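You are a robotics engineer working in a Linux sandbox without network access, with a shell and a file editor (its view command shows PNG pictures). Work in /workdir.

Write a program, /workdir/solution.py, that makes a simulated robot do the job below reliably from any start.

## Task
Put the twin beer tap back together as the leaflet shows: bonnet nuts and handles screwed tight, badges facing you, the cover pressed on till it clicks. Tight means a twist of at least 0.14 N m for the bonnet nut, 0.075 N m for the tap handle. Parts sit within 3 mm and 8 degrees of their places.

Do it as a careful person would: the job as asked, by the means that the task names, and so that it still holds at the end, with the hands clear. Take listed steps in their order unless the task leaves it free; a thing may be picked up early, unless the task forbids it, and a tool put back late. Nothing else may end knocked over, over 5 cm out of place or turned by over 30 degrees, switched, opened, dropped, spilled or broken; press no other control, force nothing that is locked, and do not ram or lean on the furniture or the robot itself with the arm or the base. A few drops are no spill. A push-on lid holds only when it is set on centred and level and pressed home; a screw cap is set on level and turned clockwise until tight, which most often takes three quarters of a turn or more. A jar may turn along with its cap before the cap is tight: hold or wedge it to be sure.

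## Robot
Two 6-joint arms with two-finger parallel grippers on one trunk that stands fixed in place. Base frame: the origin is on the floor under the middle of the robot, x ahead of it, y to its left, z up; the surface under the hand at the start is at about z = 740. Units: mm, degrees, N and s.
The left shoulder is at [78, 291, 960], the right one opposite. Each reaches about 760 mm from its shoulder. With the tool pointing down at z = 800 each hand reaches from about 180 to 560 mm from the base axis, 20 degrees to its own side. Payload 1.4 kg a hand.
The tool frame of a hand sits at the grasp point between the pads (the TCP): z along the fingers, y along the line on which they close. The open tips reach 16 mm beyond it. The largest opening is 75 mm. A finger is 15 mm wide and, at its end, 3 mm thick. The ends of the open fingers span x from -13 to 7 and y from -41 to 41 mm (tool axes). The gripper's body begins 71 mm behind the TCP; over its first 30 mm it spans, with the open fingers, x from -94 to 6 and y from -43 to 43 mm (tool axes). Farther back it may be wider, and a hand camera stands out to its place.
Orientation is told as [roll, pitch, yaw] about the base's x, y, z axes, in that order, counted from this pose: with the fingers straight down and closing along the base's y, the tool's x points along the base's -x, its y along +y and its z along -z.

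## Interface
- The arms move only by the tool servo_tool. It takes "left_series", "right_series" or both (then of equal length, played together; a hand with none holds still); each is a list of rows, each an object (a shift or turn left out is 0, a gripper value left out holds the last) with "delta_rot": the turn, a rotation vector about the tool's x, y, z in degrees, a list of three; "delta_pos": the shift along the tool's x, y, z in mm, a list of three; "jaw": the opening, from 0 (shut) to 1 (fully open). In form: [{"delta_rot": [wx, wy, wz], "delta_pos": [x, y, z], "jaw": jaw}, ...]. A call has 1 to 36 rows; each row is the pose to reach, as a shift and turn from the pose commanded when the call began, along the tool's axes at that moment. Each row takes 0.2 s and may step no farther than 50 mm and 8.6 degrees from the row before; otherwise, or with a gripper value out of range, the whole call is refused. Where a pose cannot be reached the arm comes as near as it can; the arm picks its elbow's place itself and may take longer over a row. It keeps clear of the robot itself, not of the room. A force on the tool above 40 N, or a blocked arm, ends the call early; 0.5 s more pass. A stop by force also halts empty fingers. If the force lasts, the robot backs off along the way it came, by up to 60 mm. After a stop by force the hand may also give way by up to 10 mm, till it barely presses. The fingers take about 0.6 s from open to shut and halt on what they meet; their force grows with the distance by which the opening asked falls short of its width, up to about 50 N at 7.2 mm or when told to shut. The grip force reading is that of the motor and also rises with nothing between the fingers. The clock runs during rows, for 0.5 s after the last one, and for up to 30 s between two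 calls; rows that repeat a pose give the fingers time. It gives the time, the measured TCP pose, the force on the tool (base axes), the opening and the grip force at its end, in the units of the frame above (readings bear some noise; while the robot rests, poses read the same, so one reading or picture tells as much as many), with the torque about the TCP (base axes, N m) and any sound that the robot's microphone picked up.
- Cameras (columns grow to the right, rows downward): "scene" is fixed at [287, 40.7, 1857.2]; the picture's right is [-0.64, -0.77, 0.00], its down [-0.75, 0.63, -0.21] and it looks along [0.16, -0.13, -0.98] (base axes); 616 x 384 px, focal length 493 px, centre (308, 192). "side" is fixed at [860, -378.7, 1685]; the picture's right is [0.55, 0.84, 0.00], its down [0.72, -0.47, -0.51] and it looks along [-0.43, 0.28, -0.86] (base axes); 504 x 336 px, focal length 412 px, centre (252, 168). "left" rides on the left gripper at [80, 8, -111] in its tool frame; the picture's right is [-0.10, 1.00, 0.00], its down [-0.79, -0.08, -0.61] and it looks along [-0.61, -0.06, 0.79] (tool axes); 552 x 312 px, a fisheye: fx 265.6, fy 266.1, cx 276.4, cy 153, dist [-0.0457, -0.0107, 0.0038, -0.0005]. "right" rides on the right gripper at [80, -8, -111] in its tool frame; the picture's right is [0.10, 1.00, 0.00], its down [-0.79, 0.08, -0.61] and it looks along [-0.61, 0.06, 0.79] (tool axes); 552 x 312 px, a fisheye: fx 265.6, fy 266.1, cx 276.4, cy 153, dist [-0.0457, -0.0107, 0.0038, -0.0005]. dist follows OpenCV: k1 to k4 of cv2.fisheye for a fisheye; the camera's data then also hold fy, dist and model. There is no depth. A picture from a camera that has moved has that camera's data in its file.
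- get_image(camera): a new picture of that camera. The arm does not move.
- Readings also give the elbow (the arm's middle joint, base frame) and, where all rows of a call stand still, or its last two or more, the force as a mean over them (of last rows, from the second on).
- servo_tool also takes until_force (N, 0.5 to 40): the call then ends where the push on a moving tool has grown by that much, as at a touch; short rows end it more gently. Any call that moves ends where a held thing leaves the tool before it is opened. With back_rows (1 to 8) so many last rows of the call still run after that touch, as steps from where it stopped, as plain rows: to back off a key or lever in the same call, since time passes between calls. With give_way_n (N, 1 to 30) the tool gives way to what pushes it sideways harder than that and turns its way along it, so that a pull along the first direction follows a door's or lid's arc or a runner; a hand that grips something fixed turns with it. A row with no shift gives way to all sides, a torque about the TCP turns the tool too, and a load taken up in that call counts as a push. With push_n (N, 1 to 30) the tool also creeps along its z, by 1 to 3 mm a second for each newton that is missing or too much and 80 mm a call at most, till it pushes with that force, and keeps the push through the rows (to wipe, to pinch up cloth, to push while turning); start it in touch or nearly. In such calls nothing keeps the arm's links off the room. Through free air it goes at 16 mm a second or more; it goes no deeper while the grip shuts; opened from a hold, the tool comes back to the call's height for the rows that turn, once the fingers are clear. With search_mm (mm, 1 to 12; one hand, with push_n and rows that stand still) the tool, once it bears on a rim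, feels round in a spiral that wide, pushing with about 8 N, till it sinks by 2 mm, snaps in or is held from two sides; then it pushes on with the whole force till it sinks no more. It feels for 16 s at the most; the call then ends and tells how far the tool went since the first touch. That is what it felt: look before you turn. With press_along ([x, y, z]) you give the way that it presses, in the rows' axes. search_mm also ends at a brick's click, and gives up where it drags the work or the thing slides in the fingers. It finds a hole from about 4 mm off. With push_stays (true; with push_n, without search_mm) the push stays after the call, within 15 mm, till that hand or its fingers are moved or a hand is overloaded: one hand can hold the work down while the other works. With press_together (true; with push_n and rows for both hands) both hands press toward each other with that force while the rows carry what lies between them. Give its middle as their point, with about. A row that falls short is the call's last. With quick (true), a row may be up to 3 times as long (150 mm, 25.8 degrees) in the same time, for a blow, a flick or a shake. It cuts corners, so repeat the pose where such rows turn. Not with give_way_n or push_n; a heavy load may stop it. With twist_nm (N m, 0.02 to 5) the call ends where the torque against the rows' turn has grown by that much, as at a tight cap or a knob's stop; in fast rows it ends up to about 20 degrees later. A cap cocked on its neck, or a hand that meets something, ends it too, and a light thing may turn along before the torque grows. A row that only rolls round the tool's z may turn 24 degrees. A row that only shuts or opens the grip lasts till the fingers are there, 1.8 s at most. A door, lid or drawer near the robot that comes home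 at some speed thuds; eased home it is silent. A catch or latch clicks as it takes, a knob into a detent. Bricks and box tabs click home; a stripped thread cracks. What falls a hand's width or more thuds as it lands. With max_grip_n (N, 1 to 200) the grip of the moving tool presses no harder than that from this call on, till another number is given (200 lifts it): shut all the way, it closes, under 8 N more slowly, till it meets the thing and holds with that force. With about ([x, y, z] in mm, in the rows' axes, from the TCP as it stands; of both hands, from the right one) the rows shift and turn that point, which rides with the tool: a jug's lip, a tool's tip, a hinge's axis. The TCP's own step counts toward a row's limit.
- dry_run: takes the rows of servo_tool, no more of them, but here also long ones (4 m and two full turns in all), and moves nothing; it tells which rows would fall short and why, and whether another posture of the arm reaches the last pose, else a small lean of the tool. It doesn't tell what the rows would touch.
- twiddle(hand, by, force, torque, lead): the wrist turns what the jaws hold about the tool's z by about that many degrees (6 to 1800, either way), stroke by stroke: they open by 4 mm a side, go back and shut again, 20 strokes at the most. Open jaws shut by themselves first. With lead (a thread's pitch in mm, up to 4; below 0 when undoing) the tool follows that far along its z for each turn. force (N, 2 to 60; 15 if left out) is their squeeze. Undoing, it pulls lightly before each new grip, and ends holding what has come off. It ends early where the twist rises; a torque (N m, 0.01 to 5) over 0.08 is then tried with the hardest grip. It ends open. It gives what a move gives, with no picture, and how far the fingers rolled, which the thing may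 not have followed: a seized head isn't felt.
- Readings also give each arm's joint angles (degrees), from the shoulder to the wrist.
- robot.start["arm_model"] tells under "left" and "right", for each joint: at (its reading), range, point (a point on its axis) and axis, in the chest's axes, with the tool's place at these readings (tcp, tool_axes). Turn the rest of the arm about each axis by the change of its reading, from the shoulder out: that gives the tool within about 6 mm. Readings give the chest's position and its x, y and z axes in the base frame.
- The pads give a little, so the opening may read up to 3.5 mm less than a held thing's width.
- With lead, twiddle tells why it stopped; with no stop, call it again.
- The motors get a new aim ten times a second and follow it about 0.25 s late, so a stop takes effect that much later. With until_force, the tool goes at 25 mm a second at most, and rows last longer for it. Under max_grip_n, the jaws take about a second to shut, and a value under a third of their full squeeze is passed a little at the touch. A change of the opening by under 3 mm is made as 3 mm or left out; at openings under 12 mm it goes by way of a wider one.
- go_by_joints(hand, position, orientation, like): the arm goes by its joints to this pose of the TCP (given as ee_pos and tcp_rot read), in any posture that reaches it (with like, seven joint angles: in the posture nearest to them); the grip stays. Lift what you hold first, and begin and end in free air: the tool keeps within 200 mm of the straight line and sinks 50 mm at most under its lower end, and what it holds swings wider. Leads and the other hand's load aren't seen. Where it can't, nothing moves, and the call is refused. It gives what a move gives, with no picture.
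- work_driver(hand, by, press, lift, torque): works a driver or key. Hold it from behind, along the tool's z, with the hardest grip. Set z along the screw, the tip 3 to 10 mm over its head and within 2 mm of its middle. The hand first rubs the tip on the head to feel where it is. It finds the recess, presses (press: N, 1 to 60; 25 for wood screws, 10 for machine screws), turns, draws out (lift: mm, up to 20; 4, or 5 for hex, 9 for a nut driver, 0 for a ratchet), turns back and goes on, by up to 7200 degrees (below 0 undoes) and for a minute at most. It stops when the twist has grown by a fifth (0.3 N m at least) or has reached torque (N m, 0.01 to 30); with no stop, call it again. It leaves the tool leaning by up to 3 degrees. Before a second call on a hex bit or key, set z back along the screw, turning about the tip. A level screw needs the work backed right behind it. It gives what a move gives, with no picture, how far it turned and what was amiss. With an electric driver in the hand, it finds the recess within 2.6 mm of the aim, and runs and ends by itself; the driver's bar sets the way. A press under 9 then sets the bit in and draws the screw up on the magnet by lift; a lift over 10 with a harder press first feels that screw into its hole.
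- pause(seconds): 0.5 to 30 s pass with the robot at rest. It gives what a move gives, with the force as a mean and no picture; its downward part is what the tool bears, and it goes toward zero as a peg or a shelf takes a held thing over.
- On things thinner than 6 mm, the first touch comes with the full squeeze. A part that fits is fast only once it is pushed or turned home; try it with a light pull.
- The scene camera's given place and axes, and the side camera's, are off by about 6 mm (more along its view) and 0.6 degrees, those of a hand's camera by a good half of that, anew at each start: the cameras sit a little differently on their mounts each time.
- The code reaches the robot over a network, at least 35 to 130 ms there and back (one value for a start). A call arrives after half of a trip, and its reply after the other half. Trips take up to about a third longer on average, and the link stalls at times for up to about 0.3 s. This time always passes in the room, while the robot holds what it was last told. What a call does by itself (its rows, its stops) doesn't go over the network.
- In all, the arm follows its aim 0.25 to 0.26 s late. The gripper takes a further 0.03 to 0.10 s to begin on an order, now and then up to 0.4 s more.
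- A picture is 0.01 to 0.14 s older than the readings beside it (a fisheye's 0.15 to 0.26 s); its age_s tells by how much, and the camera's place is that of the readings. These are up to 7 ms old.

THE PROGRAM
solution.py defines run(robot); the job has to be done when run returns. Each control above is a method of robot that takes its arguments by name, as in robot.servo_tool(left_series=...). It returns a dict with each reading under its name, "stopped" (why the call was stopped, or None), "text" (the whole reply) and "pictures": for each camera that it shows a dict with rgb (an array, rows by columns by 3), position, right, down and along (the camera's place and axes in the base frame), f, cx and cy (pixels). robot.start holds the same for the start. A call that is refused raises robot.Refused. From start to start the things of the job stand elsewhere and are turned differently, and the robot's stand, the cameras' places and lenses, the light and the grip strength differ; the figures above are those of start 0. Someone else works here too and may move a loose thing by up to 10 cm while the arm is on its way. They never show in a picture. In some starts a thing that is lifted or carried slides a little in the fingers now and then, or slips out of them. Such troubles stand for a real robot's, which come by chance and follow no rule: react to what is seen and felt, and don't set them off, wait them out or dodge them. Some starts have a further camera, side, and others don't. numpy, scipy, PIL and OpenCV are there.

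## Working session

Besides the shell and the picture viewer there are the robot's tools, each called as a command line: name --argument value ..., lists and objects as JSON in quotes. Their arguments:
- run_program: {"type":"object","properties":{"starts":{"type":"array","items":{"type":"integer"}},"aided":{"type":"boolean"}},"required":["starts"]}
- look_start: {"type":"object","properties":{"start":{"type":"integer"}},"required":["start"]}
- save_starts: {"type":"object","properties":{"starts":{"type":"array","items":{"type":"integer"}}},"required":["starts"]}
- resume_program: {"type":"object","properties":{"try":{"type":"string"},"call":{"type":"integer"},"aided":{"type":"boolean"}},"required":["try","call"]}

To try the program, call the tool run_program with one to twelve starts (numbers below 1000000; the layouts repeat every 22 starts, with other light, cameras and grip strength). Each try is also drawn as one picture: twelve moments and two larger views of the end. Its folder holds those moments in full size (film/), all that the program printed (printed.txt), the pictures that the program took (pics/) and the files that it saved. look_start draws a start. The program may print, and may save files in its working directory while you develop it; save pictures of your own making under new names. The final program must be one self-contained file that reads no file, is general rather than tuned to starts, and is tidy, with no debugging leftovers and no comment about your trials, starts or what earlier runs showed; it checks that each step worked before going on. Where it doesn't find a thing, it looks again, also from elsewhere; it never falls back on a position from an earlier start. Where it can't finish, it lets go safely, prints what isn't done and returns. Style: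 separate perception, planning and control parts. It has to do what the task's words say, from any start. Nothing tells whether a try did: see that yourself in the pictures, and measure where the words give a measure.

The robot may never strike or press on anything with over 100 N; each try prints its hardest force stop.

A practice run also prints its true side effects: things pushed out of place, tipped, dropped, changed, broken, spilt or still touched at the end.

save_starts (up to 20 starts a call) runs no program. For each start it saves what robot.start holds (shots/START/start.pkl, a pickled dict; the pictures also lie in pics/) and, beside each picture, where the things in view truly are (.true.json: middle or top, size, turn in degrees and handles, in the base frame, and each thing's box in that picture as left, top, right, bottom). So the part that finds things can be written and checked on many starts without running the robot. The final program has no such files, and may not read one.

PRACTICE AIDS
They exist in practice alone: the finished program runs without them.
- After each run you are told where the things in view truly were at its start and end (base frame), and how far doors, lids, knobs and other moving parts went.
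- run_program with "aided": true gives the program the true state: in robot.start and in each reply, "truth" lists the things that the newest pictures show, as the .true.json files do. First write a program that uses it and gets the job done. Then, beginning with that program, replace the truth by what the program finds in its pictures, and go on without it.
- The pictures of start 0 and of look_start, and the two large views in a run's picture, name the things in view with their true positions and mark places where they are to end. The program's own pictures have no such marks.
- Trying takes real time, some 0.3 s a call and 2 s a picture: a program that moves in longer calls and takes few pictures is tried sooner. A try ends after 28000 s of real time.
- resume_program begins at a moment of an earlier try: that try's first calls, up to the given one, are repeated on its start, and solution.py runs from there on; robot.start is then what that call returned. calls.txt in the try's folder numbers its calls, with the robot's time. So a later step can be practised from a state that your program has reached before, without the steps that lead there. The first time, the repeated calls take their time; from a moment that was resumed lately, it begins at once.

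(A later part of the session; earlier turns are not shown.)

```bash
cd /workdir; cat src/p_arm.py src/q_cell.py src/r_carry.py
```

```text
# ----------------------------------------------------------------------------
# Control: one arm
# ----------------------------------------------------------------------------

class Trouble(Exception):
    """A step did not work out."""


class NoWay(Trouble):
    """No free path leads there; nothing has moved."""


class Arm:
    """Moves one arm to true poses, by way of the survey's estimate of its errors."""

    STIFFNESS = np.array([320.0, 320.0, 320.0, 18.0, 17.0, 17.0])

    def __init__(self, robot, side, survey):
        self.robot, self.side, self.survey = robot, side, survey
        self.read(robot.start)
        self.aim = self.reading
        self.load, self.lag = np.zeros((0, 4)), np.zeros(6)

    def read(self, reply):
        roll, pitch, yaw = reply[self.side + "_tcp_rot"]
        self.reply = reply
        self.reading = Pose(reply[self.side + "_ee_pos"], rz(yaw) @ ry(pitch) @ rx(roll) @ TOOL_DOWN)
        self.joints = inverse(self.reading, self.side)
        self.width = float(reply[self.side + "_grip_width"])
        self.force = np.array(reply[self.side + "_ft_force"], float)
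        self.torque = np.array(reply[self.side + "_ft_torque"], float)
        self.survey.moved(self.side, self.joints)

    @property
    def pose(self):
        return self.survey.tool(self.side, self.joints)

    def balls(self, joints=None, width=None):
        """Balls round the arm, the hand and its load when the joints read like this."""
        joints = self.joints if joints is None else joints
        hand = np.concatenate([finger_balls(self.width if width is None else width), palm_balls(self.side), self.load])
        return np.concatenate([placed(hand, self.survey.tool(self.side, joints)), link_balls(joints, self.side)[1]])

    def body(self):
        return np.concatenate([self.balls(), upper_arm_balls(self.joints, self.side)])

    def send(self, aims, opening=None, **options):
        """Runs through poses as the arm reads them; tells why it stopped early, if it did."""
        count = math.ceil(max(norm(aims[0].p - self.aim.p) / 45, norm(turn_of(aims[0].R @ self.aim.R.T)) / 8))
        aims = [self.aim.toward(aims[0], k / count) for k in range(1, count)] + list(aims)
        rows = [{"delta_pos": self.aim.inv(aim.p).tolist(), "delta_rot": turn_of(self.aim.R.T @ aim.R).tolist()}
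                for aim in aims]
        if opening is not None:
            rows[0]["jaw"] = min(1.0, opening / 75.0)
        self.read(self.robot.servo_tool(**{self.side + "_series": rows}, **options))
        stopped = self.reply["stopped"] or ("out of reach" if "out of reach" in self.reply["text"] else None)
        self.aim, self.lag = (self.reading, np.zeros(6)) if stopped else (aims[-1], self.lag)
        trace(self, aims, opening, options)  # DBG
        return stopped

    def travel(self, goal, room, opening=None):
        """Goes through free air to the pose where the joints read `goal`."""
        hand = np.concatenate([finger_balls(max(self.width, opening or 0)), palm_balls(self.side), self.load])

        def gap_at(joints):
            links = link_balls(joints, self.side)[1]
            return room.gap(np.concatenate([placed(hand, self.survey.tool(self.side, joints)), links]))

        corners = find_path(self.joints, goal, gap_at, self.side)
        if corners is None:
            raise NoWay("there is no free way for the %s hand" % self.side)
        aims, last = [], self.aim
        for a, b in zip(corners, corners[1:]):
            steps = [forward(joints, self.side) for joints in between(a, b, 5)]
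            for pose, following in zip(steps, steps[1:] + [None]):
                if following is None or norm(following.p - last.p) > 40 or norm(turn_of(following.R @ last.R.T)) > 7.5:
                    aims.append(last := pose)
        aims.append(last)
        for first in range(0, len(aims), 36):
            if self.send(aims[first:first + 36], opening):
                raise Trouble("the %s hand was stopped on its way" % self.side)

    def joints_for(self, pose):
        joints = self.survey.joints_for(self.side, pose)
        if joint_room(joints) < -1:
            raise Trouble("the %s hand cannot reach that far" % self.side)
        return joints

    def aim_for(self, pose, push=None, point=None):
        """What to command so that the tool has this pose and, as its joints give, pushes so at a point."""
        joints = self.joints_for(pose)
        if push is not None:
            levers = jacobian(joints, self.side, pose.inv(point))[:3] * math.degrees(1e-3)
            joints = joints + np.degrees(levers.T @ push / self.STIFFNESS)
        return forward(joints - self.lag, self.side)

    def glide(self, pose, step=12.0, opening=None, **options):
        """Goes to a pose in a straight line, by `step` millimetres a row."""
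        goal = self.aim_for(pose)
        count = max(norm(goal.p - self.aim.p) / step, norm(turn_of(goal.R @ self.aim.R.T)) / 6, 1)
        count = min(math.ceil(count), 35)
        aims = [self.aim.toward(goal, (k + 1) / count) for k in range(count)]
        return self.send(aims + [goal], opening, **options)

    def move(self, pose, within=1.5, **options):
        """Glides to a pose through free air and makes up for what the joints lag behind."""
        for _ in range(3):
            if self.glide(pose, **options):
                raise Trouble("the %s hand met something" % self.side)
            self.lag = self.joints - inverse(self.aim, self.side)
            if norm(self.pose.p - pose.p) < within:
                break

    def settle(self, pose, onward=-UP, within=0.5):
        """Comes to rest at a pose, each joint arriving from the side that it will go on from."""
        goal = self.joints_for(pose)
        run_up = self.joints_for(pose.shifted(-5 * onward)) - goal + np.array([0.7, 0, 0, 0, 1.0, 1.0])
        for _ in range(4):
            aim = goal - self.lag
            if self.send([forward(aim + share * run_up, self.side) for share in (1, 1, 0.6, 0.3, 0.1, 0, 0)]):
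                raise Trouble("the %s hand met something" % self.side)
            self.lag = self.joints - aim
            if norm(self.pose.p - pose.p) < within:
                break

    def grip(self, opening, force=200):
        self.send([self.aim] * 2, opening, max_grip_n=force)

    def picture(self):
        picture = Picture(self.side, self.robot.get_image(camera=self.side)["pictures"][self.side])
        picture.joints, picture.width = self.joints, self.width
        self.survey.mounts.setdefault(self.side, self.reading.inv @ picture.given)
        self.survey.place(picture)
        for s in (1, -1):
            corners = [corner for level in FINGER_LEVELS for corner in finger_corners(level, self.width, s)]
            picture.cover(picture.tool(corners), 3)
        picture.cover(picture.tool(grid(np.linspace(-94, 8, 5), np.linspace(-60, 60, 9), -62)), 3)
        return picture


# ----------------------------------------------------------------------------
# Control: both arms in their surroundings, and looking round
# ----------------------------------------------------------------------------

class Cell:
    """The two arms and what is known of the things round them."""

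    def __init__(self, robot):
        self.robot, self.survey = robot, Survey()
        self.arms = {side: Arm(robot, side, self.survey) for side in SIDES}
        self.fixed_cameras = [name for name in robot.start.get("pictures", ["scene"]) if name not in SIDES]
        self.usable, self.pictures, self.parts = [], [], []

    def clutter(self, without=None):
        """The solids of the parts that are not on the tap."""
        return [solid for part in self.parts if part is not without and part.match > 0.55 for solid in part.solids()]

    def other(self, arm):
        return self.arms["left" if arm.side == "right" else "right"]

    def room(self, arm, without=None):
        return Room(self.survey.solids() + self.clutter(without), self.other(arm).body())

    def park(self, arm):
        goal = inverse(Pose((240, 290 * sign_of(arm.side), 1010), TOOL_DOWN), arm.side)
        if joint_way(arm.joints, goal) > 40:
            arm.travel(goal, self.room(arm))

    def picture(self, camera):
        """A new picture in which the robot's own parts are marked as hiding what lies behind them."""
        if camera in SIDES:
            picture = self.arms[camera].picture()
        else:
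            picture = Picture(camera, self.robot.get_image(camera=camera)["pictures"][camera])
            self.survey.place(picture)
        for side in SIDES:
            if side != camera:
                picture.cover_balls(self.arms[side].body())
        return picture

    def view(self, arm, target, turn, lean, distance, blockers=None):
        """Brings a hand's camera to bear on a point and takes a picture; None if the hand cannot go there."""
        yaw = heading(target - shoulder(arm.side)) + turn
        tool = view_pose(self.survey.mounts[arm.side], target, yaw, lean, distance)
        joints = self.survey.joints_for(arm.side, tool)
        if joint_room(joints) < 3 or blockers and blockers.hide([target + 3 * UP], tool(self.survey.mounts[arm.side].p))[0]:
            return None
        room = self.room(arm)
        if room.gap(arm.balls(joints)) < 20:
            return None
        try:
            arm.travel(joints, room)
        except NoWay:
            return None
        return self.picture(arm.side)

    def find_tap(self):
        survey = self.survey
        for arm in self.arms.values():
            self.park(arm)
        self.pictures = [self.picture(camera) for camera in self.fixed_cameras + list(SIDES)]
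        fixed = self.pictures[:-2]
        if not (survey.find_tap(fixed[:1]) or survey.find_tap(self.pictures)):
            raise Trouble("the tap is not in sight")
        for picture in fixed:
            survey.align([picture])
            survey.improve(picture)
        survey.find_others(self.pictures)
        self.stock_boards()

    def stock_boards(self):
        self.parts = [Part(kind, self.survey.pose(side + " board") @ racked(kind, side))
                      for side in SIDES for kind in (LEVER, BADGE) if side + " board" in self.survey.known]

    def calibrate(self, arm):
        """Learns how this arm's readings err, by looking at its fingers and at the tap from several places."""
        survey, tap = self.survey, self.survey.pose("tap")
        shots = []
        for opening in (24, 75):
            arm.grip(opening)
            shots.append((arm.picture(), arm.width))
        survey.mounts[arm.side], fit = find_mount(shots, survey.mounts[arm.side])
        dbg("mount", arm.side, survey.mounts[arm.side].p, fit)  # DBG
        body, board = tap((-40, 0, 60)), tap((-90, 270 * sign_of(arm.side), 0))
        pictures = []
        for target, turn, lean, distance in ((board, 0, 10, 330), (body, 0, 20, 330), (body, 30, 30, 300), (body, -30, 35, 280),
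                                             (body, 0, 45, 260), (body, 0, 10, 260), (board, 0, 35, 250)):
            views = (self.view(arm, target, turn, lean, distance + extra) for extra in (0, 60, 120, 180))
            pictures += itertools.islice(filter(None, views), 1)
        if len(pictures) >= 3 and survey.align(pictures[:4]) > 0.5:
            self.usable.append(arm)
            for picture in pictures:
                survey.improve(picture)
            self.pictures += pictures
        self.park(arm)

    def look_round(self):
        """Finds the tap, calibrates the arms that can reach it, and then finds the boards exactly."""
        survey = self.survey
        self.find_tap()
        for arm in self.arms.values():
            if norm((survey.pose("tap")((NECK_X, 0, 0)) - shoulder(arm.side))[:2]) < 740:
                self.calibrate(arm)
        if not self.usable:
            raise Trouble("neither hand's camera could be matched with the tap")
        blind = [side for side in SIDES if self.arms[side] not in self.usable]
        self.pictures = [picture for picture in self.pictures if picture.name not in blind]
        for picture in self.pictures:
            survey.place(picture)
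        survey.find_others(self.pictures[::2])
        for picture in self.pictures:
            survey.improve(picture, survey.known)
        for picture in self.pictures:
            survey.place(picture)
        self.stock_boards()
        self.take_stock(self.pictures, LOOSE_KINDS)

    def sights(self, pictures):
        hulls = [hull for part in self.parts if part.kind not in LOOSE_KINDS for hull in part.hulls()]
        return [Sight(picture, self.survey, hulls) for picture in pictures]

    def take_stock(self, pictures, kinds, limit=10):
        """Adds the likely places of parts of these kinds to the list."""
        for found in find_parts(self.sights(pictures), self.survey, kinds, limit):
            if not any(part.kind is found.kind and overlap(part, found) for part in self.parts):
                self.parts.append(found)
        dbg("stock", [(p.kind.name[:4], *p.middle.astype(int).tolist(), round(float(p.match), 2)) for p in self.parts])  # DBG

    def close_views(self, part):
        """Pictures of a part from two sides, taken by the nearest hand."""
        arm = min(self.usable, key=lambda arm: norm(part.middle - shoulder(arm.side)))
        self.park(self.other(arm))
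        blockers, pictures = self.room(arm, part).solids, []
        for turns in ((-20, -40, 0, -60), (25, 45, 10, 65)):
            for distance, lean, turn in itertools.product((220, 290, 380), (20, 30, 10, 40, 50, 0), turns):
                picture = self.view(arm, part.middle, turn, lean, distance, blockers)
                if picture:
                    self.survey.improve(picture, self.survey.known, self.clutter())
                    pictures.append(picture)
                    break
        return pictures

    def inspect(self, guess):
        """Looks closely at a guess; gives the part as it truly lies, or None, and the pictures."""
        pictures = self.close_views(guess)
        if guess.kind not in LOOSE_KINDS:
            return guess, pictures
        self.parts.remove(guess)
        if not pictures:
            return None, pictures
        sights = self.sights(pictures)
        part = measure_part(guess.kind, guess.middle, sights, self.survey)
        dbg("inspect", part.kind.name, part.middle, part.tilt, part.match)  # DBG
        if part.match < 0.62:
            return None, pictures
        self.parts = [other for other in self.parts if not overlap(other, part)]
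        for k, other in enumerate(self.parts):
            if other.kind in LOOSE_KINDS and norm(other.middle - part.middle) < 70 + other.kind.height / 2:
                self.parts[k] = measure_part(other.kind, other.middle, sights, self.survey)
        self.parts.append(part)
        return part, pictures


# ----------------------------------------------------------------------------
# Control: taking a part and carrying it
# ----------------------------------------------------------------------------

class Carry:
    """One part on its way, from the grasp to the release."""

    def __init__(self, cell, part, pick):
        self.cell, self.survey, self.arm = cell, cell.survey, cell.arms[pick.side]
        self.part, self.kind, self.pick = part, part.kind, pick
        self.target = self.plan = None

    @property
    def pose(self):
        return self.survey.pose("part")

    def look(self):
        """Takes a picture and fits the part and the fixed things to it; tells how well the part fitted."""
        picture = self.cell.picture(self.arm.side)
        fits = self.survey.improve(picture, self.survey.known + ["part"], self.cell.clutter(self.part))
        snap(picture, self.survey, fits)  # DBG
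        return fits.get("part", 0.0)

    def take(self, pictures):
        """Brings the fingers round the part, checking on the way that it is still there, and lifts it."""
        arm, survey, pick, part = self.arm, self.survey, self.pick, self.part
        frame = pick.tool @ pick.grasp.pose.inv
        if part.kind not in LOOSE_KINDS:
            survey.follow(part.kind.shape, frame, [2, 2, 0.5, 1, 1, 2])
        else:
            survey.follow(part.kind.shape, frame, [3, 3, 0.4, 1, 1, 6] if part.still else [3, 3, 2, 5, 5, 5])
        for picture in pictures:
            survey.improve(picture, ["part"], self.cell.clutter(part))
        self.cell.park(self.cell.other(arm))
        arm.travel(arm.joints_for(pick.tool.shifted(pick.way)), self.cell.room(arm), pick.opening)
        for share in (1.0, 0.4):
            arm.move((self.pose @ pick.grasp.pose).shifted(share * pick.way), within=3)
            if self.look() < 0.4:
                raise Trouble("the %s is no longer where it was" % part.kind.name)
        tool = self.pose @ pick.grasp.pose
        arm.move(tool.shifted(0.1 * pick.way), within=1.0)
        arm.glide(tool, step=3)
        arm.grip(0)
        dbg("gripped", arm.width, pick.grasp.width)  # DBG
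        if not -3.0 < arm.width - pick.grasp.width < 2.5:
            arm.grip(pick.opening)
            arm.glide(tool.shifted(pick.way))
            raise Trouble("the fingers missed the %s" % part.kind.name)
        self.cell.parts.remove(part)
        survey.loosen("part", np.r_[np.abs(tool.R[:, 1]) * 3 + 0.5, [2, 2, 2]])
        survey.hand_over(arm.side)
        ends = np.array([[0, 0, 0], [0, 0, part.kind.height]])
        survey.observe(lambda x: nudged_pose(survey.part_pose, survey.state("part", x))(ends)[:, 1], [0.1, 0.1])
        arm.load = placed(np.array([np.r_[0, 0, z, part.kind.radius + 1] for z in np.linspace(0, part.kind.height, 5)]), survey.held)
        arm.glide(tool.shifted(pick.way))
        self.look()

    def tool_for(self, pose):
        """The pose of the tool that gives the held part this one."""
        held = self.survey.held
        if self.kind not in LOOSE_KINDS:
            return pose @ held.inv
        R = swing(self.plan.tool.R @ held.axis, pose.axis) @ self.plan.tool.R
        return Pose(pose.p - R @ held.p, R)

    def seat(self, rise=0.0, aside=(0, 0)):
        """The place that the part is bound for, or one above or beside it."""
        return (self.survey.pose("tap") @ self.target).shifted(np.r_[aside, rise])

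    @property
    def offset(self):
        """Where the part's foot is, counted from its place."""
        return self.pose.p - self.seat().p

    def bring(self, plan):
        """Carries the part to above the place for which this Hold was planned."""
        self.plan, self.target = plan, self.survey.pose("tap").inv @ plan.tool @ plan.grasp.pose.inv
        self.arm.travel(self.arm.joints_for(self.tool_for(self.seat(plan.way[2]))), self.cell.room(self.arm))
        self.look()

    def aim_at(self, rise, within=0.5):
        """Centres the part this high above its place, looking until the pictures agree."""
        for _ in range(4):
            self.arm.settle(self.tool_for(self.seat(rise)))
            self.look()
            dbg("aim", self.offset, angle(self.pose.axis, UP))  # DBG
            if norm(self.offset[:2]) < within:
                break

    def lower(self, rise, aside=(0, 0), force=4.0):
        """Goes down to this height above the place, or till the part touches; tells whether it did."""
        stopped = self.arm.glide(self.tool_for(self.seat(rise, aside)), step=2, until_force=force)
        dbg("lower", self.offset, stopped)  # DBG
        return bool(stopped)

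    def release(self):
        """Opens the fingers and draws the hand away."""
        arm, tool = self.arm, self.arm.pose
        self.survey.hand_over(None)
        arm.grip(self.plan.opening)
        arm.load = np.zeros((0, 4))
        arm.glide(tool.shifted(self.plan.way))
```

```bash
cd /workdir; cat dev/dbg.py dev/build.sh dev/log.sh dev/show.py dev/x3.py dev/lib.py; ls runs; ls start0/pics
```

```text
# ---- development only ----
import pickle, time, os
_LOG = []
def dbg(*a):
    if not _LOG: _LOG.append(open('log.txt', 'a'))
    print(*[np.round(v, 2).tolist() if isinstance(v, np.ndarray) else round(v, 2) if isinstance(v, float) else v for v in a], file=_LOG[0], flush=True)
TRACE = []
def words(reply):
    return ' / '.join(l for l in reply['text'].split('\n') if l.strip() and not l.startswith(('left_', 'right_', 'time', 'chest', 'left joints allow', 'right joints allow')))
def trace(arm, aims, opening, options):
    TRACE.append((arm.side, aims[-1].p, aims[-1].R, arm.joints, arm.reply[arm.side + '_joint angles'], arm.force, arm.torque, len(aims)))
    dbg('  send', arm.side[0], len(aims), 'to', arm.pose.p.round(1), 'err', (arm.reading.p - aims[-1].p).round(1), turn_of(arm.reading.R @ aims[-1].R.T).round(1), 'F', arm.force, 'T', arm.torque, 'w', arm.width, arm.reply[arm.side + '_finger_force'], options or '', words(arm.reply))
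def pack(p):
    return dict(name=p.name, png=cv2.imencode('.png', p.rgb)[1], data=p.data, camera=(p.camera.p, p.camera.R), joints=p.joints, free=np.packbits(p.free > .5), tool=p.tool and (p.tool.p, p.tool.R), width=getattr(p, 'width', None))
def unpack(d):
    p = Picture(d['name'], dict(d['data'], rgb=cv2.imdecode(d['png'], 1))); p.camera = Pose(*d['camera']); p.joints = d['joints']
    p.free = np.unpackbits(d['free'])[:p.free.size].reshape(p.free.shape).astype(np.float32); p.tool = d['tool'] and Pose(*d['tool']); p.width = d['width']; return p
def pack_survey(S):
    return dict(x=S.x.copy(), covariance=S.covariance.copy(), mounts={s: (m.p, m.R) for s, m in S.mounts.items()}, known=list(S.known), furniture=S.furniture, leaflet=S.leaflet, joints=dict(S.joints))
def unpack_survey(d, S=None):
    S = S or Survey(); S.x = d['x'].copy(); S.covariance = d['covariance'].copy(); S.mounts = {s: Pose(*m) for s, m in d['mounts'].items()}
    S.known, S.furniture = list(d['known']), d['furniture']; S.joints.update(d['joints']); S.leaflet = d.get('leaflet'); return S
SNAP = [0]
def snap(picture, S, fits, names=('tap', 'part')):
    k = 3; uv = picture.pixels(S.pose('part')((0, 0, 10))); x0, y0 = int(uv[0]) - 55, int(uv[1]) - 60
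    M = np.array([[k, 0, -x0 * k + 1], [0, k, -y0 * k + 1]], float)
    im = cv2.warpAffine((255 * (picture.rgb / 255) ** .75).astype(np.uint8), M, (330, 360), flags=cv2.INTER_CUBIC)
    for n, c in zip(names, ((0, 255, 255), (255, 0, 255))):
        pts = S.pose(n)(S.shapes[n].edges(S.pose(n), picture.camera.p)[0])
        for a in picture.pixels(pts) @ M[:, :2].T + M[:, 2]:
            if abs(a).max() < 1e4: cv2.circle(im, tuple(np.round(a).astype(int)), 1 if n == 'part' else 0, c, -1)
    im = np.ascontiguousarray(im[::-1, ::-1]); SNAP[0] += 1
    cv2.putText(im, '%d %s' % (SNAP[0], {n[:1]: round(v, 2) for n, v in fits.items()}), (3, 13), 0, .4, (255, 255, 0), 1, cv2.LINE_AA)
    cv2.imwrite('s_%03d.png' % SNAP[0], im[..., ::-1]); dbg('snap', SNAP[0], fits)
class Counted:
    def __init__(s, robot, n=0): s._r, s.n, s.start, s.Refused = robot, n, robot.start, robot.Refused
    def __getattr__(s, name):
        def call(**k):
            s.n += 1; return getattr(s._r, name)(**k)
        return call
def all_kinds(): return {k.name: k for k in LOOSE_KINDS + (LEVER, BADGE)}
def checkpoint(C, name, extra=None):
    S = C.survey; n = len(TAP.pieces)
    d = dict(n=C.robot.n, survey=pack_survey(S), parts=[(p.kind.name, p.pose.p, p.pose.R, p.match) for p in C.parts], usable=[a.side for a in C.usable], fixed=C.fixed_cameras,
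             mounted=[([k.name for k in all_kinds().values() if k.shape is f.shape][0], f.pose.p, f.pose.R) for f in S.shapes['tap'].pieces[n:]],
             arms={s: (a.aim.p, a.aim.R, a.lag) for s, a in C.arms.items()}, extra=extra)
    pickle.dump(d, open('cp_%s.pkl' % name, 'wb')); dbg('CHECKPOINT', name, d['n']); print('cp', name, d['n'])
def restore(robot, path):
    d = pickle.load(open('/workdir/runs/' + path, 'rb')); C = Cell(Counted(robot, d['n'])); S = unpack_survey(d['survey'], C.survey); K = all_kinds()
    C.parts = [Part(K[n], Pose(p, R), m) for n, p, R, m in d['parts']]; C.usable = [C.arms[s] for s in d['usable']]; C.fixed_cameras = d['fixed']
    for n, p, R in d['mounted']: S.mount(K[n].shape, Pose(p, R))
    for s, (p, R, lag) in d['arms'].items(): C.arms[s].aim, C.arms[s].lag = Pose(p, R), lag
    C.extra = d['extra']; return C
def fetch(C, kind, side):
    S = C.survey; tap = S.pose('tap')
    while True:
        c = sorted([p for p in C.parts if p.kind is kind], key=lambda p: -p.match)[:2 if side == 'left' and kind is not COVER else 1]
        part, pics = C.inspect(max(c, key=lambda p: tap.inv(p.middle)[1] * sign_of(side)))
        if part: break
    goal = Part(kind, tap @ seat_of(kind, side)); best = []
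    for arm in C.usable:
        R = Reach(S, arm.side, Room(S.solids() + C.clutter(part)))
        best.append(cheapest_pair(R.holds(part, 45, kind in LOOSE_KINDS), R.holds(goal, ENTRY_HEIGHTS[kind] - SEAT_HEIGHTS[kind] + 15, flips=False)))
    cost, pick, place = min(best, key=lambda v: v[0]); dbg('plan', cost, pick.side, angle(pick.tool.axis, -UP), angle(place.tool.axis, -UP), pick.opening, pick.way)
    K = Carry(C, part, pick); K.take(pics); K.bring(place); return K
def pack_carry(K):
    S = K.survey; h = K.plan
    return dict(kind=K.kind.name, side=K.arm.side, gi=GRASPS[K.kind].index(h.grasp), tool=(h.tool.p, h.tool.R), way=h.way, opening=h.opening, target=(K.target.p, K.target.R), part=(S.part_pose.p, S.part_pose.R), holder=S.holder, load=K.arm.load)
def unpack_carry(C):
    d = C.extra; S = C.survey; k = all_kinds()[d['kind']]; h = Hold(d['side'], GRASPS[k][d['gi']], Pose(*d['tool']), d['way'], d['opening'], 0)
    K = Carry(C, Part(k, Pose()), h); K.plan, K.target = h, Pose(*d['target']); S.part_pose, S.holder, S.shapes['part'] = Pose(*d['part']), d['holder'], k.shape; K.arm.load = d['load']; return K
#!/bin/bash
# usage: build.sh experiment.py  -> solution.py
cd /workdir; cat src/[a-y]_*.py dev/dbg.py ${1:-src/z_run.py} > solution.py; python -m py_compile solution.py && wc -l solution.py
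#!/bin/bash
# log.sh [run prefix] : log without improve lines
f=$(ls -d /workdir/runs/$1* | tail -1); grep -v -E "^(improve|align|wall|mount|tap |left board|right board|leaflet)" $f/log.txt
from lib import *
# show.py [run prefix|-] [first] [last] [cols]
a=sys.argv[1:]+['-','1','999','4'][len(sys.argv)-1:]
f=sorted(glob.glob('/workdir/runs/'+('' if a[0]=='-' else a[0])+'*'))[-1]
ims=[np.array(Image.open(n)) for n in sorted(glob.glob(f+'/s_*.png')) if (int(n[-7:-4]) in map(int,a[1].split(',')) if ',' in a[1] else int(a[1])<=int(n[-7:-4])<=int(a[2]))][-12:]
sheet(ims,min(int(a[3]),len(ims)),'/workdir/v/a.png')
def run(robot):
    C=restore(robot,'023_start3/cp_b.pkl');S=C.survey;a=C.arms['left'];tap=S.pose('tap');D=[]
    n=tap((NECK_X,70,98));yaw=heading(n-shoulder('left'));m=S.mounts['left']
    for tgt,y,lean,dist,up in((n,0,0,120,-12),(n,0,-10,110,-18),(n,-25,10,110,-5),(n,0,30,110,-5),(n,0,55,110,0),(tap((0,0,98)),0,52,120,0),(tap((0,70,102)),0,10,120,-5)):
        v=view_pose(m,tgt,heading(tgt-shoulder('left'))+y,lean,dist,up);q=S.joints_for('left',v)
        if joint_room(q)<3:dbg('T reach',lean);continue
        g=C.room(a).gap(a.balls(q,75));dbg('T',lean,g)
        if g<5:continue
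        try:a.travel(q,C.room(a),75)
        except NoWay:continue
        p=C.picture('left');S.improve(p,S.known);D.append((tgt,pack(p)))
    L=S.leaflet.mean(0)
    for dy in(-100,100):
      for d in(170,220,280,340):
        p=C.view(a,L+[0,dy,30],0,40,d)
        if p:D.append((None,pack(p)));break
    pickle.dump((D,pack_survey(S)),open('d.pkl','wb'))
import os
os.environ['OMP_NUM_THREADS']='1';os.environ['OPENBLAS_NUM_THREADS']='1'
import json,glob,pickle,time,sys
from PIL import Image
VERB=[1]
def dbg(*a):
    if VERB[0]:print(*a)
for _f in sorted(glob.glob('/workdir/src/[a-y]_*.py')): exec(compile(open(_f).read(),_f,'exec'))
np.set_printoptions(suppress=True,linewidth=200,precision=2)
_u=open('/workdir/dev/util.py').read();exec(_u[_u.index('def load'):_u.index('def tri')])
def zoom(pic,uv=None,box=None,k=3,col=(255,0,255),gamma=1):
    im=pic.rgb if gamma==1 else (255*(pic.rgb/255)**gamma).astype(np.uint8)
    x0,y0,x1,y1=[int(v) for v in box] if box is not None else (0,0,im.shape[1],im.shape[0])
    M=np.array([[k,0,-x0*k+(k-1)/2],[0,k,-y0*k+(k-1)/2]],float)
    im=cv2.warpAffine(im,M,(int((x1-x0)*k),int((y1-y0)*k)),flags=cv2.INTER_CUBIC)
    if uv is not None:
        for U,c in (uv if isinstance(uv,list) else [(uv,col)]):
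            for a in U@M[:,:2].T+M[:,2]:
                if abs(a).max()<1e4: cv2.circle(im,tuple(np.round(a).astype(int)),1 if k>=3 else 0,c,-1)
    return im
def label(im,t): cv2.putText(im,str(t),(3,13),0,.45,(255,255,0),1,cv2.LINE_AA);return im

def reading(o,s):
    r=o[s+'_tcp_rot'];return Pose(o[s+'_ee_pos'],rz(r[2])@ry(r[1])@rx(r[0])@TOOL_DOWN)
def runpics(folder,s):
    d=start(s);gm={k:reading(d,k).inv@Picture(k,d['pictures'][k]).given for k in SIDES};out=[]
    for f in sorted(glob.glob(folder+'/pics/*.png')):
        n=f[:-4].split('_')[-1];p=Picture(n,load(f));p.no=int(os.path.basename(f).split('_')[0])
        if n in SIDES: p.joints=inverse(p.given@gm[n].inv,n)
        out.append(p)
    return out,gm
def blank(p,w=75):
    for s in (1,-1): p.cover(p.tool([c for l in FINGER_LEVELS for c in finger_corners(l,w,s)]),3)
    p.cover(p.tool(grid(np.linspace(-94, 8, 5), np.linspace(-60, 60, 9), -62)), 3)
exec(open('/workdir/dev/dbg.py').read().replace('def dbg(','def dbg_('))
def data(pat): return pickle.load(open(sorted(glob.glob('/workdir/runs/%s/d.pkl'%pat))[-1],'rb'))
SETS={13:'020',14:'020',15:'021',0:'021',1:'021',6:'021',18:'021',4:'021'}
def dataset(s):
    D=data('%s_start%d'%(SETS[s],s));S=unpack_survey(D['survey'])
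    B=[t for t in D['truth'] if t['name']=='parts board'];a=[];b=[]
    for t in B:
        n=min(('left board','right board'),key=lambda n:norm(S.pose(n).p[:2]-t['centre'][:2]));a.append(S.pose(n).p);b.append(np.r_[t['centre'][:2],TABLE])
    a,b=np.array(a),np.array(b);dy=heading(a[1]-a[0])-heading(b[1]-b[0]) if len(a)>1 else 0
    G=Pose(a.mean(0),rz(dy))@Pose(-b.mean(0))
    for t in D['truth']+[t for t,_,_ in D['parts']]:t['c']=G(t['centre'])
    return D,S
NAMES={'manifold cover':COVER,'seat ring':SEAT_RING,'friction ring':FRICTION_RING,'bonnet nut':NUT,'tap handle':HANDLE}
def racks(S):return [h for s in SIDES for k in(LEVER,BADGE) for h in Part(k,S.pose(s+' board')@racked(k,s)).hulls()]
def leaf(S,s):
    import ast
    l=[l for l in open(glob.glob('/workdir/runs/%s_start%d/log.txt'%(SETS[s],s))[0]) if l.startswith('leaflet')][-1]
    S.leaflet=on_table(*ast.literal_eval(l[8:l.index(']')+1]))(LEAFLET)
002_start0
003_start4
004_start4
005_start0
005_start13
005_start3
006_start0
007_start0
008_start0
008_start13
008_start3
009_start3
010_start3
011_start3
012_start3
013_start3
014_start3
015_start3
016_start3
017_start3
018_start13
018_start15
019_start0
019_start1
019_start13
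019_start14
019_start15
019_start2
020_start13
020_start14
021_start0
021_start1
021_start15
021_start18
021_start4
021_start6
022_start3
022_start9
023_start3
024_start3
025_start3
026_start3
027_start3
000_left.json
000_left.png
000_right.json
000_right.png
000_scene.json
000_scene.png
000_side.json
000_side.png
```

```bash
cd /workdir; ls -lat v | head -60; ls runs/025_start3 runs/026_start3 runs/027_start3; cat dev/util.py
```

```text
total 7392
-rw-r--r--  1 agent agent  143035 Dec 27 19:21 a.png
-rw-r--r--  1 agent agent  690914 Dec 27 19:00 b.png
drwxr-xr-x 10 agent agent    4096 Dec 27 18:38 ..
drwxr-xr-x  2 agent agent    4096 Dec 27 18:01 .
-rw-r--r--  1 agent agent  637459 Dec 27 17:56 m18.png
-rw-r--r--  1 agent agent 2036003 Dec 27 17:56 m12.png
-rw-r--r--  1 agent agent 2061224 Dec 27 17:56 m6.png
-rw-r--r--  1 agent agent 1981358 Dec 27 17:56 m0.png
runs/025_start3:
calls.txt
cp_c.pkl
d.pkl
film
film.png
log.txt
pics
printed.txt
s_001.png
s_002.png
s_003.png
s_004.png
solution.py

runs/026_start3:
calls.txt
film
film.png
log.txt
pics
printed.txt
s_001.png
s_002.png
s_003.png
s_004.png
s_005.png
s_006.png
s_007.png
s_008.png
s_009.png
s_010.png
s_011.png
s_012.png
s_013.png
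s_014.png
s_015.png
s_016.png
s_017.png
s_018.png
s_019.png
s_020.png
solution.py

runs/027_start3:
calls.txt
d.pkl
film
film.png
log.txt
pics
printed.txt
solution.py
import json,glob,pickle,os
exec(open('/workdir/dev/kin.py').read()); exec(open('/workdir/dev/cam.py').read())
from PIL import Image
def load(path):
    p=json.load(open(path.replace('.png','.json'))); p['rgb']=np.array(Image.open(path).convert('RGB')); return p
def start(s): return pickle.load(open(f'/workdir/shots/{s}/start.pkl','rb'))
def truth(s):
    T={}
    for f in glob.glob(f'/workdir/shots/{s}/pics/*.true.json'):
        for t in json.load(open(f))['things']: T[(t['name'],tuple(t['centre']))]=t
    return list(T.values())
def sheet(ims,cols,path,scale=1):
    ims=[cv2.resize(i,None,fx=scale,fy=scale,interpolation=cv2.INTER_CUBIC) if scale!=1 else i for i in ims]
    h=max(i.shape[0] for i in ims);w=max(i.shape[1] for i in ims)
    W=np.zeros((h*((len(ims)+cols-1)//cols),w*cols,3),np.uint8)
    for k,i in enumerate(ims):
        if i.ndim==2:i=np.dstack([i]*3)
        W[k//cols*h:k//cols*h+i.shape[0],k%cols*w:k%cols*w+i.shape[1]]=i
    Image.fromarray(W).save(path)
def tri(pics,uvs):
    A=np.zeros((3,3));b=np.zeros(3)
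    for p,uv in zip(pics,uvs):
        d=rays(p,uv);M=np.eye(3)-np.outer(d,d);A+=M;b+=M@np.array(p['position'])
    return np.linalg.solve(A,b)
```

View /workdir/start0/pics/000_side.png

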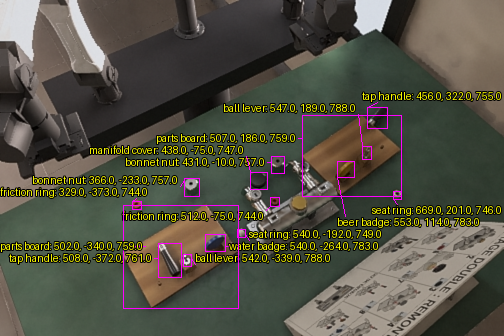

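```bash
cd /workdir; dev/log.sh 026 | cut -c1-230 | head -60; cd dev; python show.py 026 1 12 4; tail -30 ../runs/026_start3/solution.py
```

```text
  send l 3 to [450.4, 67.6, 858.4] err [0.3, 0.8, -3.5] [-0.1, 0.4, -0.5] F [5.7, -3.1, 0.5] T [0.04, 0.02, -0.01] w 16.7 51.5  
  send l 2 to [452.0, 63.6, 862.4] err [0.8, -0.6, -5.0] [0.0, 0.3, -0.7] F [1.1, -0.4, -2.0] T [0.0, -0.01, -0.01] w 16.7 50.9  
  send l 2 to [452.2, 65.2, 866.2] err [1.4, -0.5, -2.7] [0.1, 0.1, -0.6] F [4.9, -2.8, -1.2] T [0.0, 0.02, -0.01] w 16.7 51.3  
snap 1 {'tap': 0.5763499127674986, 'left board': 0.6261635790443145, 'right board': 0.5930243356083378, 'part': 0.6166922473653693}
  send l 2 to [449.7, 66.1, 861.5] err [-0.1, 0.4, -3.4] [0.3, 0.3, -0.5] F [1.5, -1.0, 0.5] T [0.03, 0.07, -0.03] w 16.7 51.4  
  send l 2 to [452.5, 65.2, 863.5] err [1.3, 0.3, -2.1] [0.1, 0.1, -0.3] F [1.9, -2.0, 0.1] T [0.01, 0.02, 0.05] w 16.7 51.5  
  send l 2 to [450.2, 64.7, 861.3] err [0.3, -0.2, -3.0] [0.2, 0.1, -0.3] F [-1.5, 2.0, -1.7] T [-0.03, 0.02, -0.04] w 16.7 51.2  
  send l 6 to [450.7, 65.6, 856.6] err [-0.2, 0.2, 0.4] [0.2, -0.0, -0.2] F [0.1, -0.6, 4.9] T [0.1, 0.06, 0.01] w 16.7 51.1  
snap 2 {'tap': 0.5710638727037639, 'left board': 0.551749650172152, 'right board': 0.6195732345034365, 'part': 0.5376686817660401}
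T (0, 0) [-0.6, -0.9, 7.1] [-0.5, 0.1, 2.5] [0.1, 0.1, 2.6] [0.0, -0.0, 5.0] 0 2
  send l 2 to [450.9, 66.1, 863.5] err [0.5, 0.4, -3.8] [0.1, 0.2, -0.3] F [4.4, -3.1, -0.4] T [0.04, 0.05, 0.03] w 16.7 50.6  
  send l 2 to [450.6, 65.4, 864.5] err [0.3, 0.3, -3.7] [0.1, 0.2, -0.4] F [2.9, -1.8, -1.2] T [0.02, -0.04, 0.01] w 16.7 51.3  
snap 3 {'tap': 0.5782240159739357, 'left board': 0.6357354412815648, 'right board': 0.587281833874699, 'part': 0.6032062218017877}
  send l 2 to [450.4, 65.8, 863.2] err [0.2, 0.4, -3.1] [0.4, 0.5, -0.5] F [4.5, -2.2, -0.7] T [0.04, -0.01, 0.0] w 16.7 51.4  
  send l 6 to [450.2, 66.0, 856.8] err [-0.1, 0.6, 0.1] [0.2, 0.2, -0.5] F [1.9, -2.2, 3.5] T [0.09, 0.05, -0.01] w 16.7 51.5  
snap 4 {'tap': 0.5724165592693026, 'left board': 0.516979935470337, 'right board': 0.6142504675936615, 'part': 0.5559620889093693}
T (0, 0) [-0.3, 0.0, 8.6] [-0.3, -0.0, 2.3] [0.7, -0.2, 2.6] [3.0, -1.0, 4.0] 1 4
  send l 2 to [450.1, 65.9, 863.9] err [-0.0, 0.4, -3.9] [0.1, 0.1, -0.5] F [-0.8, 0.7, -2.5] T [0.0, -0.05, -0.01] w 16.7 50.7  
snap 5 {'tap': 0.5750581962527054, 'left board': 0.5858390449795341, 'right board': 0.6097534948136027, 'part': 0.614615683548806}
  send l 2 to [449.3, 66.1, 863.1] err [-1.0, 0.5, -3.6] [0.0, 0.1, -0.4] F [3.6, -2.3, 0.1] T [0.06, -0.01, 0.02] w 16.7 50.8  
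  send l 2 to [452.0, 65.8, 864.9] err [0.8, 0.5, -1.5] [-0.1, -0.2, -0.3] F [-3.9, 0.8, -0.7] T [-0.02, -0.03, -0.02] w 16.7 50.5  
  send l 2 to [450.5, 65.8, 862.9] err [1.0, 0.3, -1.4] [-0.2, -0.3, -0.1] F [1.8, -0.3, 0.9] T [0.02, 0.01, 0.03] w 16.7 50.9  
  send l 6 to [449.7, 66.2, 856.0] err [0.5, 0.5, 0.7] [-0.1, -0.1, -0.2] F [-6.3, 4.0, 5.6] T [0.04, 0.03, 0.05] w 16.7 51.2  
snap 6 {'tap': 0.5714310398635333, 'left board': 0.5360733149910625, 'right board': 0.600657896741929, 'part': 0.5466481746414086}
T (0, 0) [0.3, -0.0, 8.1] [-0.6, -0.1, 1.1] [0.1, 0.9, 1.7] [-7.0, 0.0, 6.0] 0 6
  send l 2 to [449.3, 67.1, 863.0] err [1.8, 0.4, -3.5] [-0.0, 0.2, -0.2] F [-0.2, 0.9, -1.6] T [-0.01, -0.05, 0.04] w 16.7 50.8  
  send l 2 to [448.4, 67.3, 864.8] err [1.4, 0.9, -3.5] [0.0, 0.4, -0.3] F [4.3, -2.8, -0.6] T [0.01, -0.03, -0.01] w 16.7 51.2  
snap 7 {'tap': 0.588752579987055, 'left board': 0.5517517477667853, 'right board': 0.5945686022729885, 'part': 0.5894236168528074}
  send l 2 to [447.6, 66.4, 863.2] err [0.4, 0.4, -3.3] [0.2, 0.2, -0.5] F [5.4, -1.6, -0.2] T [0.02, 0.03, -0.03] w 16.7 51.4  
  send l 2 to [447.5, 66.4, 863.2] err [-0.7, -0.1, -3.1] [0.3, 0.0, -0.7] F [3.7, -2.1, 0.0] T [0.02, 0.04, -0.04] w 16.7 51.1  
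  send l 2 to [449.8, 66.8, 865.0] err [0.5, -0.2, -1.2] [-0.0, -0.1, -0.5] F [1.1, 0.1, 0.4] T [0.03, -0.02, -0.01] w 16.7 51.3  
  send l 7 to [447.7, 68.2, 856.3] err [-0.5, 1.1, 1.2] [-0.3, -0.3, -0.3] F [1.5, -1.4, 4.7] T [0.1, 0.06, 0.0] w 16.7 51.4  
snap 8 {'tap': 0.5530498948121256, 'left board': 0.5297737762199602, 'right board': 0.6251873789784249, 'part': 0.50627386273681}
T (-1.5, 0) [-0.3, 0.4, 10.0] [-2.9, 0.6, 1.4] [-2.1, -0.1, 1.9] [2.0, -0.0, 5.0] 0 8
  send l 2 to [449.1, 67.3, 863.7] err [-1.4, 1.4, -2.6] [-0.2, -0.0, -0.4] F [0.1, 0.2, -2.3] T [-0.01, -0.06, 0.05] w 16.7 50.9  
  send l 2 to [452.3, 64.3, 866.9] err [-0.0, 0.2, -0.9] [-0.4, -0.1, -0.6] F [-3.7, 2.9, 0.2] T [-0.04, -0.02, 0.03] w 16.7 50.5  
  send l 2 to [450.0, 66.4, 864.4] err [-1.0, 1.1, -1.6] [-0.3, 0.2, -0.6] F [3.0, -1.6, 0.4] T [0.01, 0.07, -0.01] w 16.7 51.3  
snap 9 {'tap': 0.5752678939302694, 'left board': 0.5480144169862425, 'right board': 0.6066880264824897, 'part': 0.6050546348868426}
  send l 2 to [450.2, 65.7, 863.2] err [-1.7, 1.1, -1.6] [-0.4, 0.3, -0.5] F [2.7, -1.9, 0.5] T [0.04, 0.08, 0.03] w 16.7 51.0  
  send l 2 to [451.7, 63.9, 864.6] err [-1.0, -0.6, -0.2] [-0.4, 0.1, -0.4] F [-3.8, 2.0, -0.8] T [-0.03, -0.01, 0.01] w 16.7 50.6  
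  send l 2 to [450.0, 67.0, 860.6] err [-2.1, 0.7, -2.8] [-0.3, 0.3, -0.2] F [1.1, -1.4, 0.0] T [0.01, 0.04, 0.02] w 16.7 51.5  
  send l 5 to [452.3, 64.3, 856.4] err [-0.8, -0.5, -0.6] [-0.3, 0.2, -0.1] F [0.3, 0.2, 1.3] T [-0.01, 0.07, 0.03] w 16.7 50.8  
snap 10 {'tap': 0.5742722472485905, 'left board': 0.5976389638188412, 'right board': 0.5917901680946827, 'part': 0.5103578644771757}
T (1.5, 0) [-0.1, 0.7, 5.4] [3.3, -0.5, 1.2] [3.8, 0.6, 1.2] [0.0, 0.0, 1.0] 0 10
  send l 2 to [452.8, 66.1, 864.9] err [0.7, -1.0, -3.2] [-0.4, 0.1, -0.2] F [-0.1, 1.3, -2.1] T [-0.01, 0.0, 0.01] w 16.7 50.8  
  send l 2 to [450.3, 67.4, 866.1] err [0.8, -1.4, -2.3] [-0.4, 0.1, -0.2] F [3.9, -2.7, -0.8] T [-0.03, -0.03, -0.03] w 16.7 51.4  
snap 11 {'tap': 0.5779748458542502, 'left board': 0.5632829476469204, 'right board': 0.5993268362898048, 'part': 0.6029126213112497}
  send l 2 to [448.2, 68.8, 863.3] err [-1.2, -0.3, -2.3] [-0.0, 0.6, -0.2] F [3.8, -1.7, 0.3] T [0.04, 0.07, 0.01] w 16.7 51.2  
  send l 2 to [450.4, 68.5, 862.6] err [-1.1, 0.3, -3.0] [-0.1, 0.3, -0.0] F [3.2, -1.4, -1.5] T [0.02, 0.07, -0.03] w 16.7 51.2  
  send l 2 to [451.8, 67.9, 864.5] err [0.5, 0.5, -1.8] [-0.1, -0.2, -0.2] F [-1.5, 0.5, -0.7] T [-0.01, -0.01, 0.02] w 16.7 50.8  
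  send l 7 to [449.5, 68.3, 856.5] err [-0.3, 1.1, 0.5] [-0.1, -0.2, -0.4] F [2.3, -2.3, 5.5] T [0.07, 0.08, -0.01] w 16.7 51.2  
snap 12 {'tap': 0.5662818152291591, 'left board': 0.5340877208022147, 'right board': 0.6022673067937528, 'part': 0.5303333083585222}
T (0, 1.5) [1.4, 2.5, 9.3] [-0.9, 1.6, 1.2] [0.0, 1.7, 1.5] [3.0, -1.0, 6.0] 1 12
  send l 2 to [446.9, 65.6, 863.8] err [-1.1, 0.7, -3.3] [-0.0, 0.1, -0.4] F [-0.5, 1.8, -1.5] T [-0.01, -0.03, -0.03] w 16.7 51.4  
  send l 2 to [450.6, 64.2, 868.2] err [0.9, -0.5, -0.4] [-0.1, -0.1, -0.6] F [-3.6, 2.3, -0.9] T [-0.04, -0.09, -0.03] w 16.7 51.4  
  send l 2 to [446.7, 66.0, 863.7] err [-1.1, 0.2, -2.1] [-0.0, 0.3, -0.7] F [3.1, -0.7, -0.3] T [-0.02, 0.03, -0.03] w 16.7 50.8  
snap 13 {'tap': 0.5716043399496228, 'left board': 0.5659013160965276, 'right board': 0.6065578345215775, 'part': 0.5757814339780298}
  send l 2 to [448.0, 66.0, 862.5] err [-1.7, 0.7, -3.0] [0.0, 0.4, -0.5] F [4.7, -2.1, -1.5] T [0.0, 0.03, 0.01] w 16.7 51.4  
  send l 2 to [449.1, 65.7, 862.9] err [-1.1, 1.0, -3.5] [-0.0, 0.3, -0.2] F [-0.3, 0.3, -1.0] T [0.02, 0.0, -0.01] w 16.7 51.5  
  send l 2 to [449.0, 65.4, 863.1] err [-0.7, 1.0, -3.8] [-0.0, 0.3, -0.1] F [2.1, -1.3, -1.6] T [0.06, 0.0, 0.01] w 16.7 50.9  
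    C.parts = [Part(K[n], Pose(p, R), m) for n, p, R, m in d['parts']]; C.usable = [C.arms[s] for s in d['usable']]; C.fixed_cameras = d['fixed']
    for n, p, R in d['mounted']: S.mount(K[n].shape, Pose(p, R))
    for s, (p, R, lag) in d['arms'].items(): C.arms[s].aim, C.arms[s].lag = Pose(p, R), lag
    C.extra = d['extra']; return C
def fetch(C, kind, side):
    S = C.survey; tap = S.pose('tap')
    while True:
        c = sorted([p for p in C.parts if p.kind is kind], key=lambda p: -p.match)[:2 if side == 'left' and kind is not COVER else 1]
        part, pics = C.inspect(max(c, key=lambda p: tap.inv(p.middle)[1] * sign_of(side)))
        if part: break
    goal = Part(kind, tap @ seat_of(kind, side)); best = []
    for arm in C.usable:
        R = Reach(S, arm.side, Room(S.solids() + C.clutter(part)))
        best.append(cheapest_pair(R.holds(part, 45, kind in LOOSE_KINDS), R.holds(goal, ENTRY_HEIGHTS[kind] - SEAT_HEIGHTS[kind] + 15, flips=False)))
    cost, pick, place = min(best, key=lambda v: v[0]); dbg('plan', cost, pick.side, angle(pick.tool.axis, -UP), angle(place.tool.axis, -UP), pick.opening, pick.way)
    K = Carry(C, part, pick); K.take(pics); K.bring(place); return K
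def pack_carry(K):
    S = K.survey; h = K.plan
    return dict(kind=K.kind.name, side=K.arm.side, gi=GRASPS[K.kind].index(h.grasp), tool=(h.tool.p, h.tool.R), way=h.way, opening=h.opening, target=(K.target.p, K.target.R), part=(S.part_pose.p, S.part_pose.R), holder=S.holder, load=K.arm.load)
def unpack_carry(C):
    d = C.extra; S = C.survey; k = all_kinds()[d['kind']]; h = Hold(d['side'], GRASPS[k][d['gi']], Pose(*d['tool']), d['way'], d['opening'], 0)
    K = Carry(C, Part(k, Pose()), h); K.plan, K.target = h, Pose(*d['target']); S.part_pose, S.holder, S.shapes['part'] = Pose(*d['part']), d['holder'], k.shape; K.arm.load = d['load']; return K
def run(robot):
    C=restore(robot,'025_start3/cp_c.pkl');S=C.survey;K=unpack_carry(C);a=K.arm
    f=unit(a.pose.axis*[1,1,0]);l=cross(UP,f);B=np.array([f,l,UP])
    for u,v in((0,0),(0,0),(0,0),(-1.5,0),(1.5,0),(0,1.5),(0,-1.5),(-3,0),(3,0),(0,3)):
        aside=(u*f+v*l)[:2]
        a.move(K.tool_for(K.seat(10,aside)),1.0);S.strained(a.side,1);K.look();a.move(K.tool_for(K.seat(8,aside)),.7);o0=B@K.offset
        a.glide(K.tool_for(K.seat(-1,aside)),step=2);o1=B@K.offset;F=B@a.force
        S.strained(a.side,3);S.loosen('part',[.5,.1,.5,.3,2,.3]);K.look();dbg('T',(u,v),o0.round(1),o1.round(1),(B@K.offset).round(1),F.round(0),round(angle(K.pose.axis,UP)),SNAP[0])
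```

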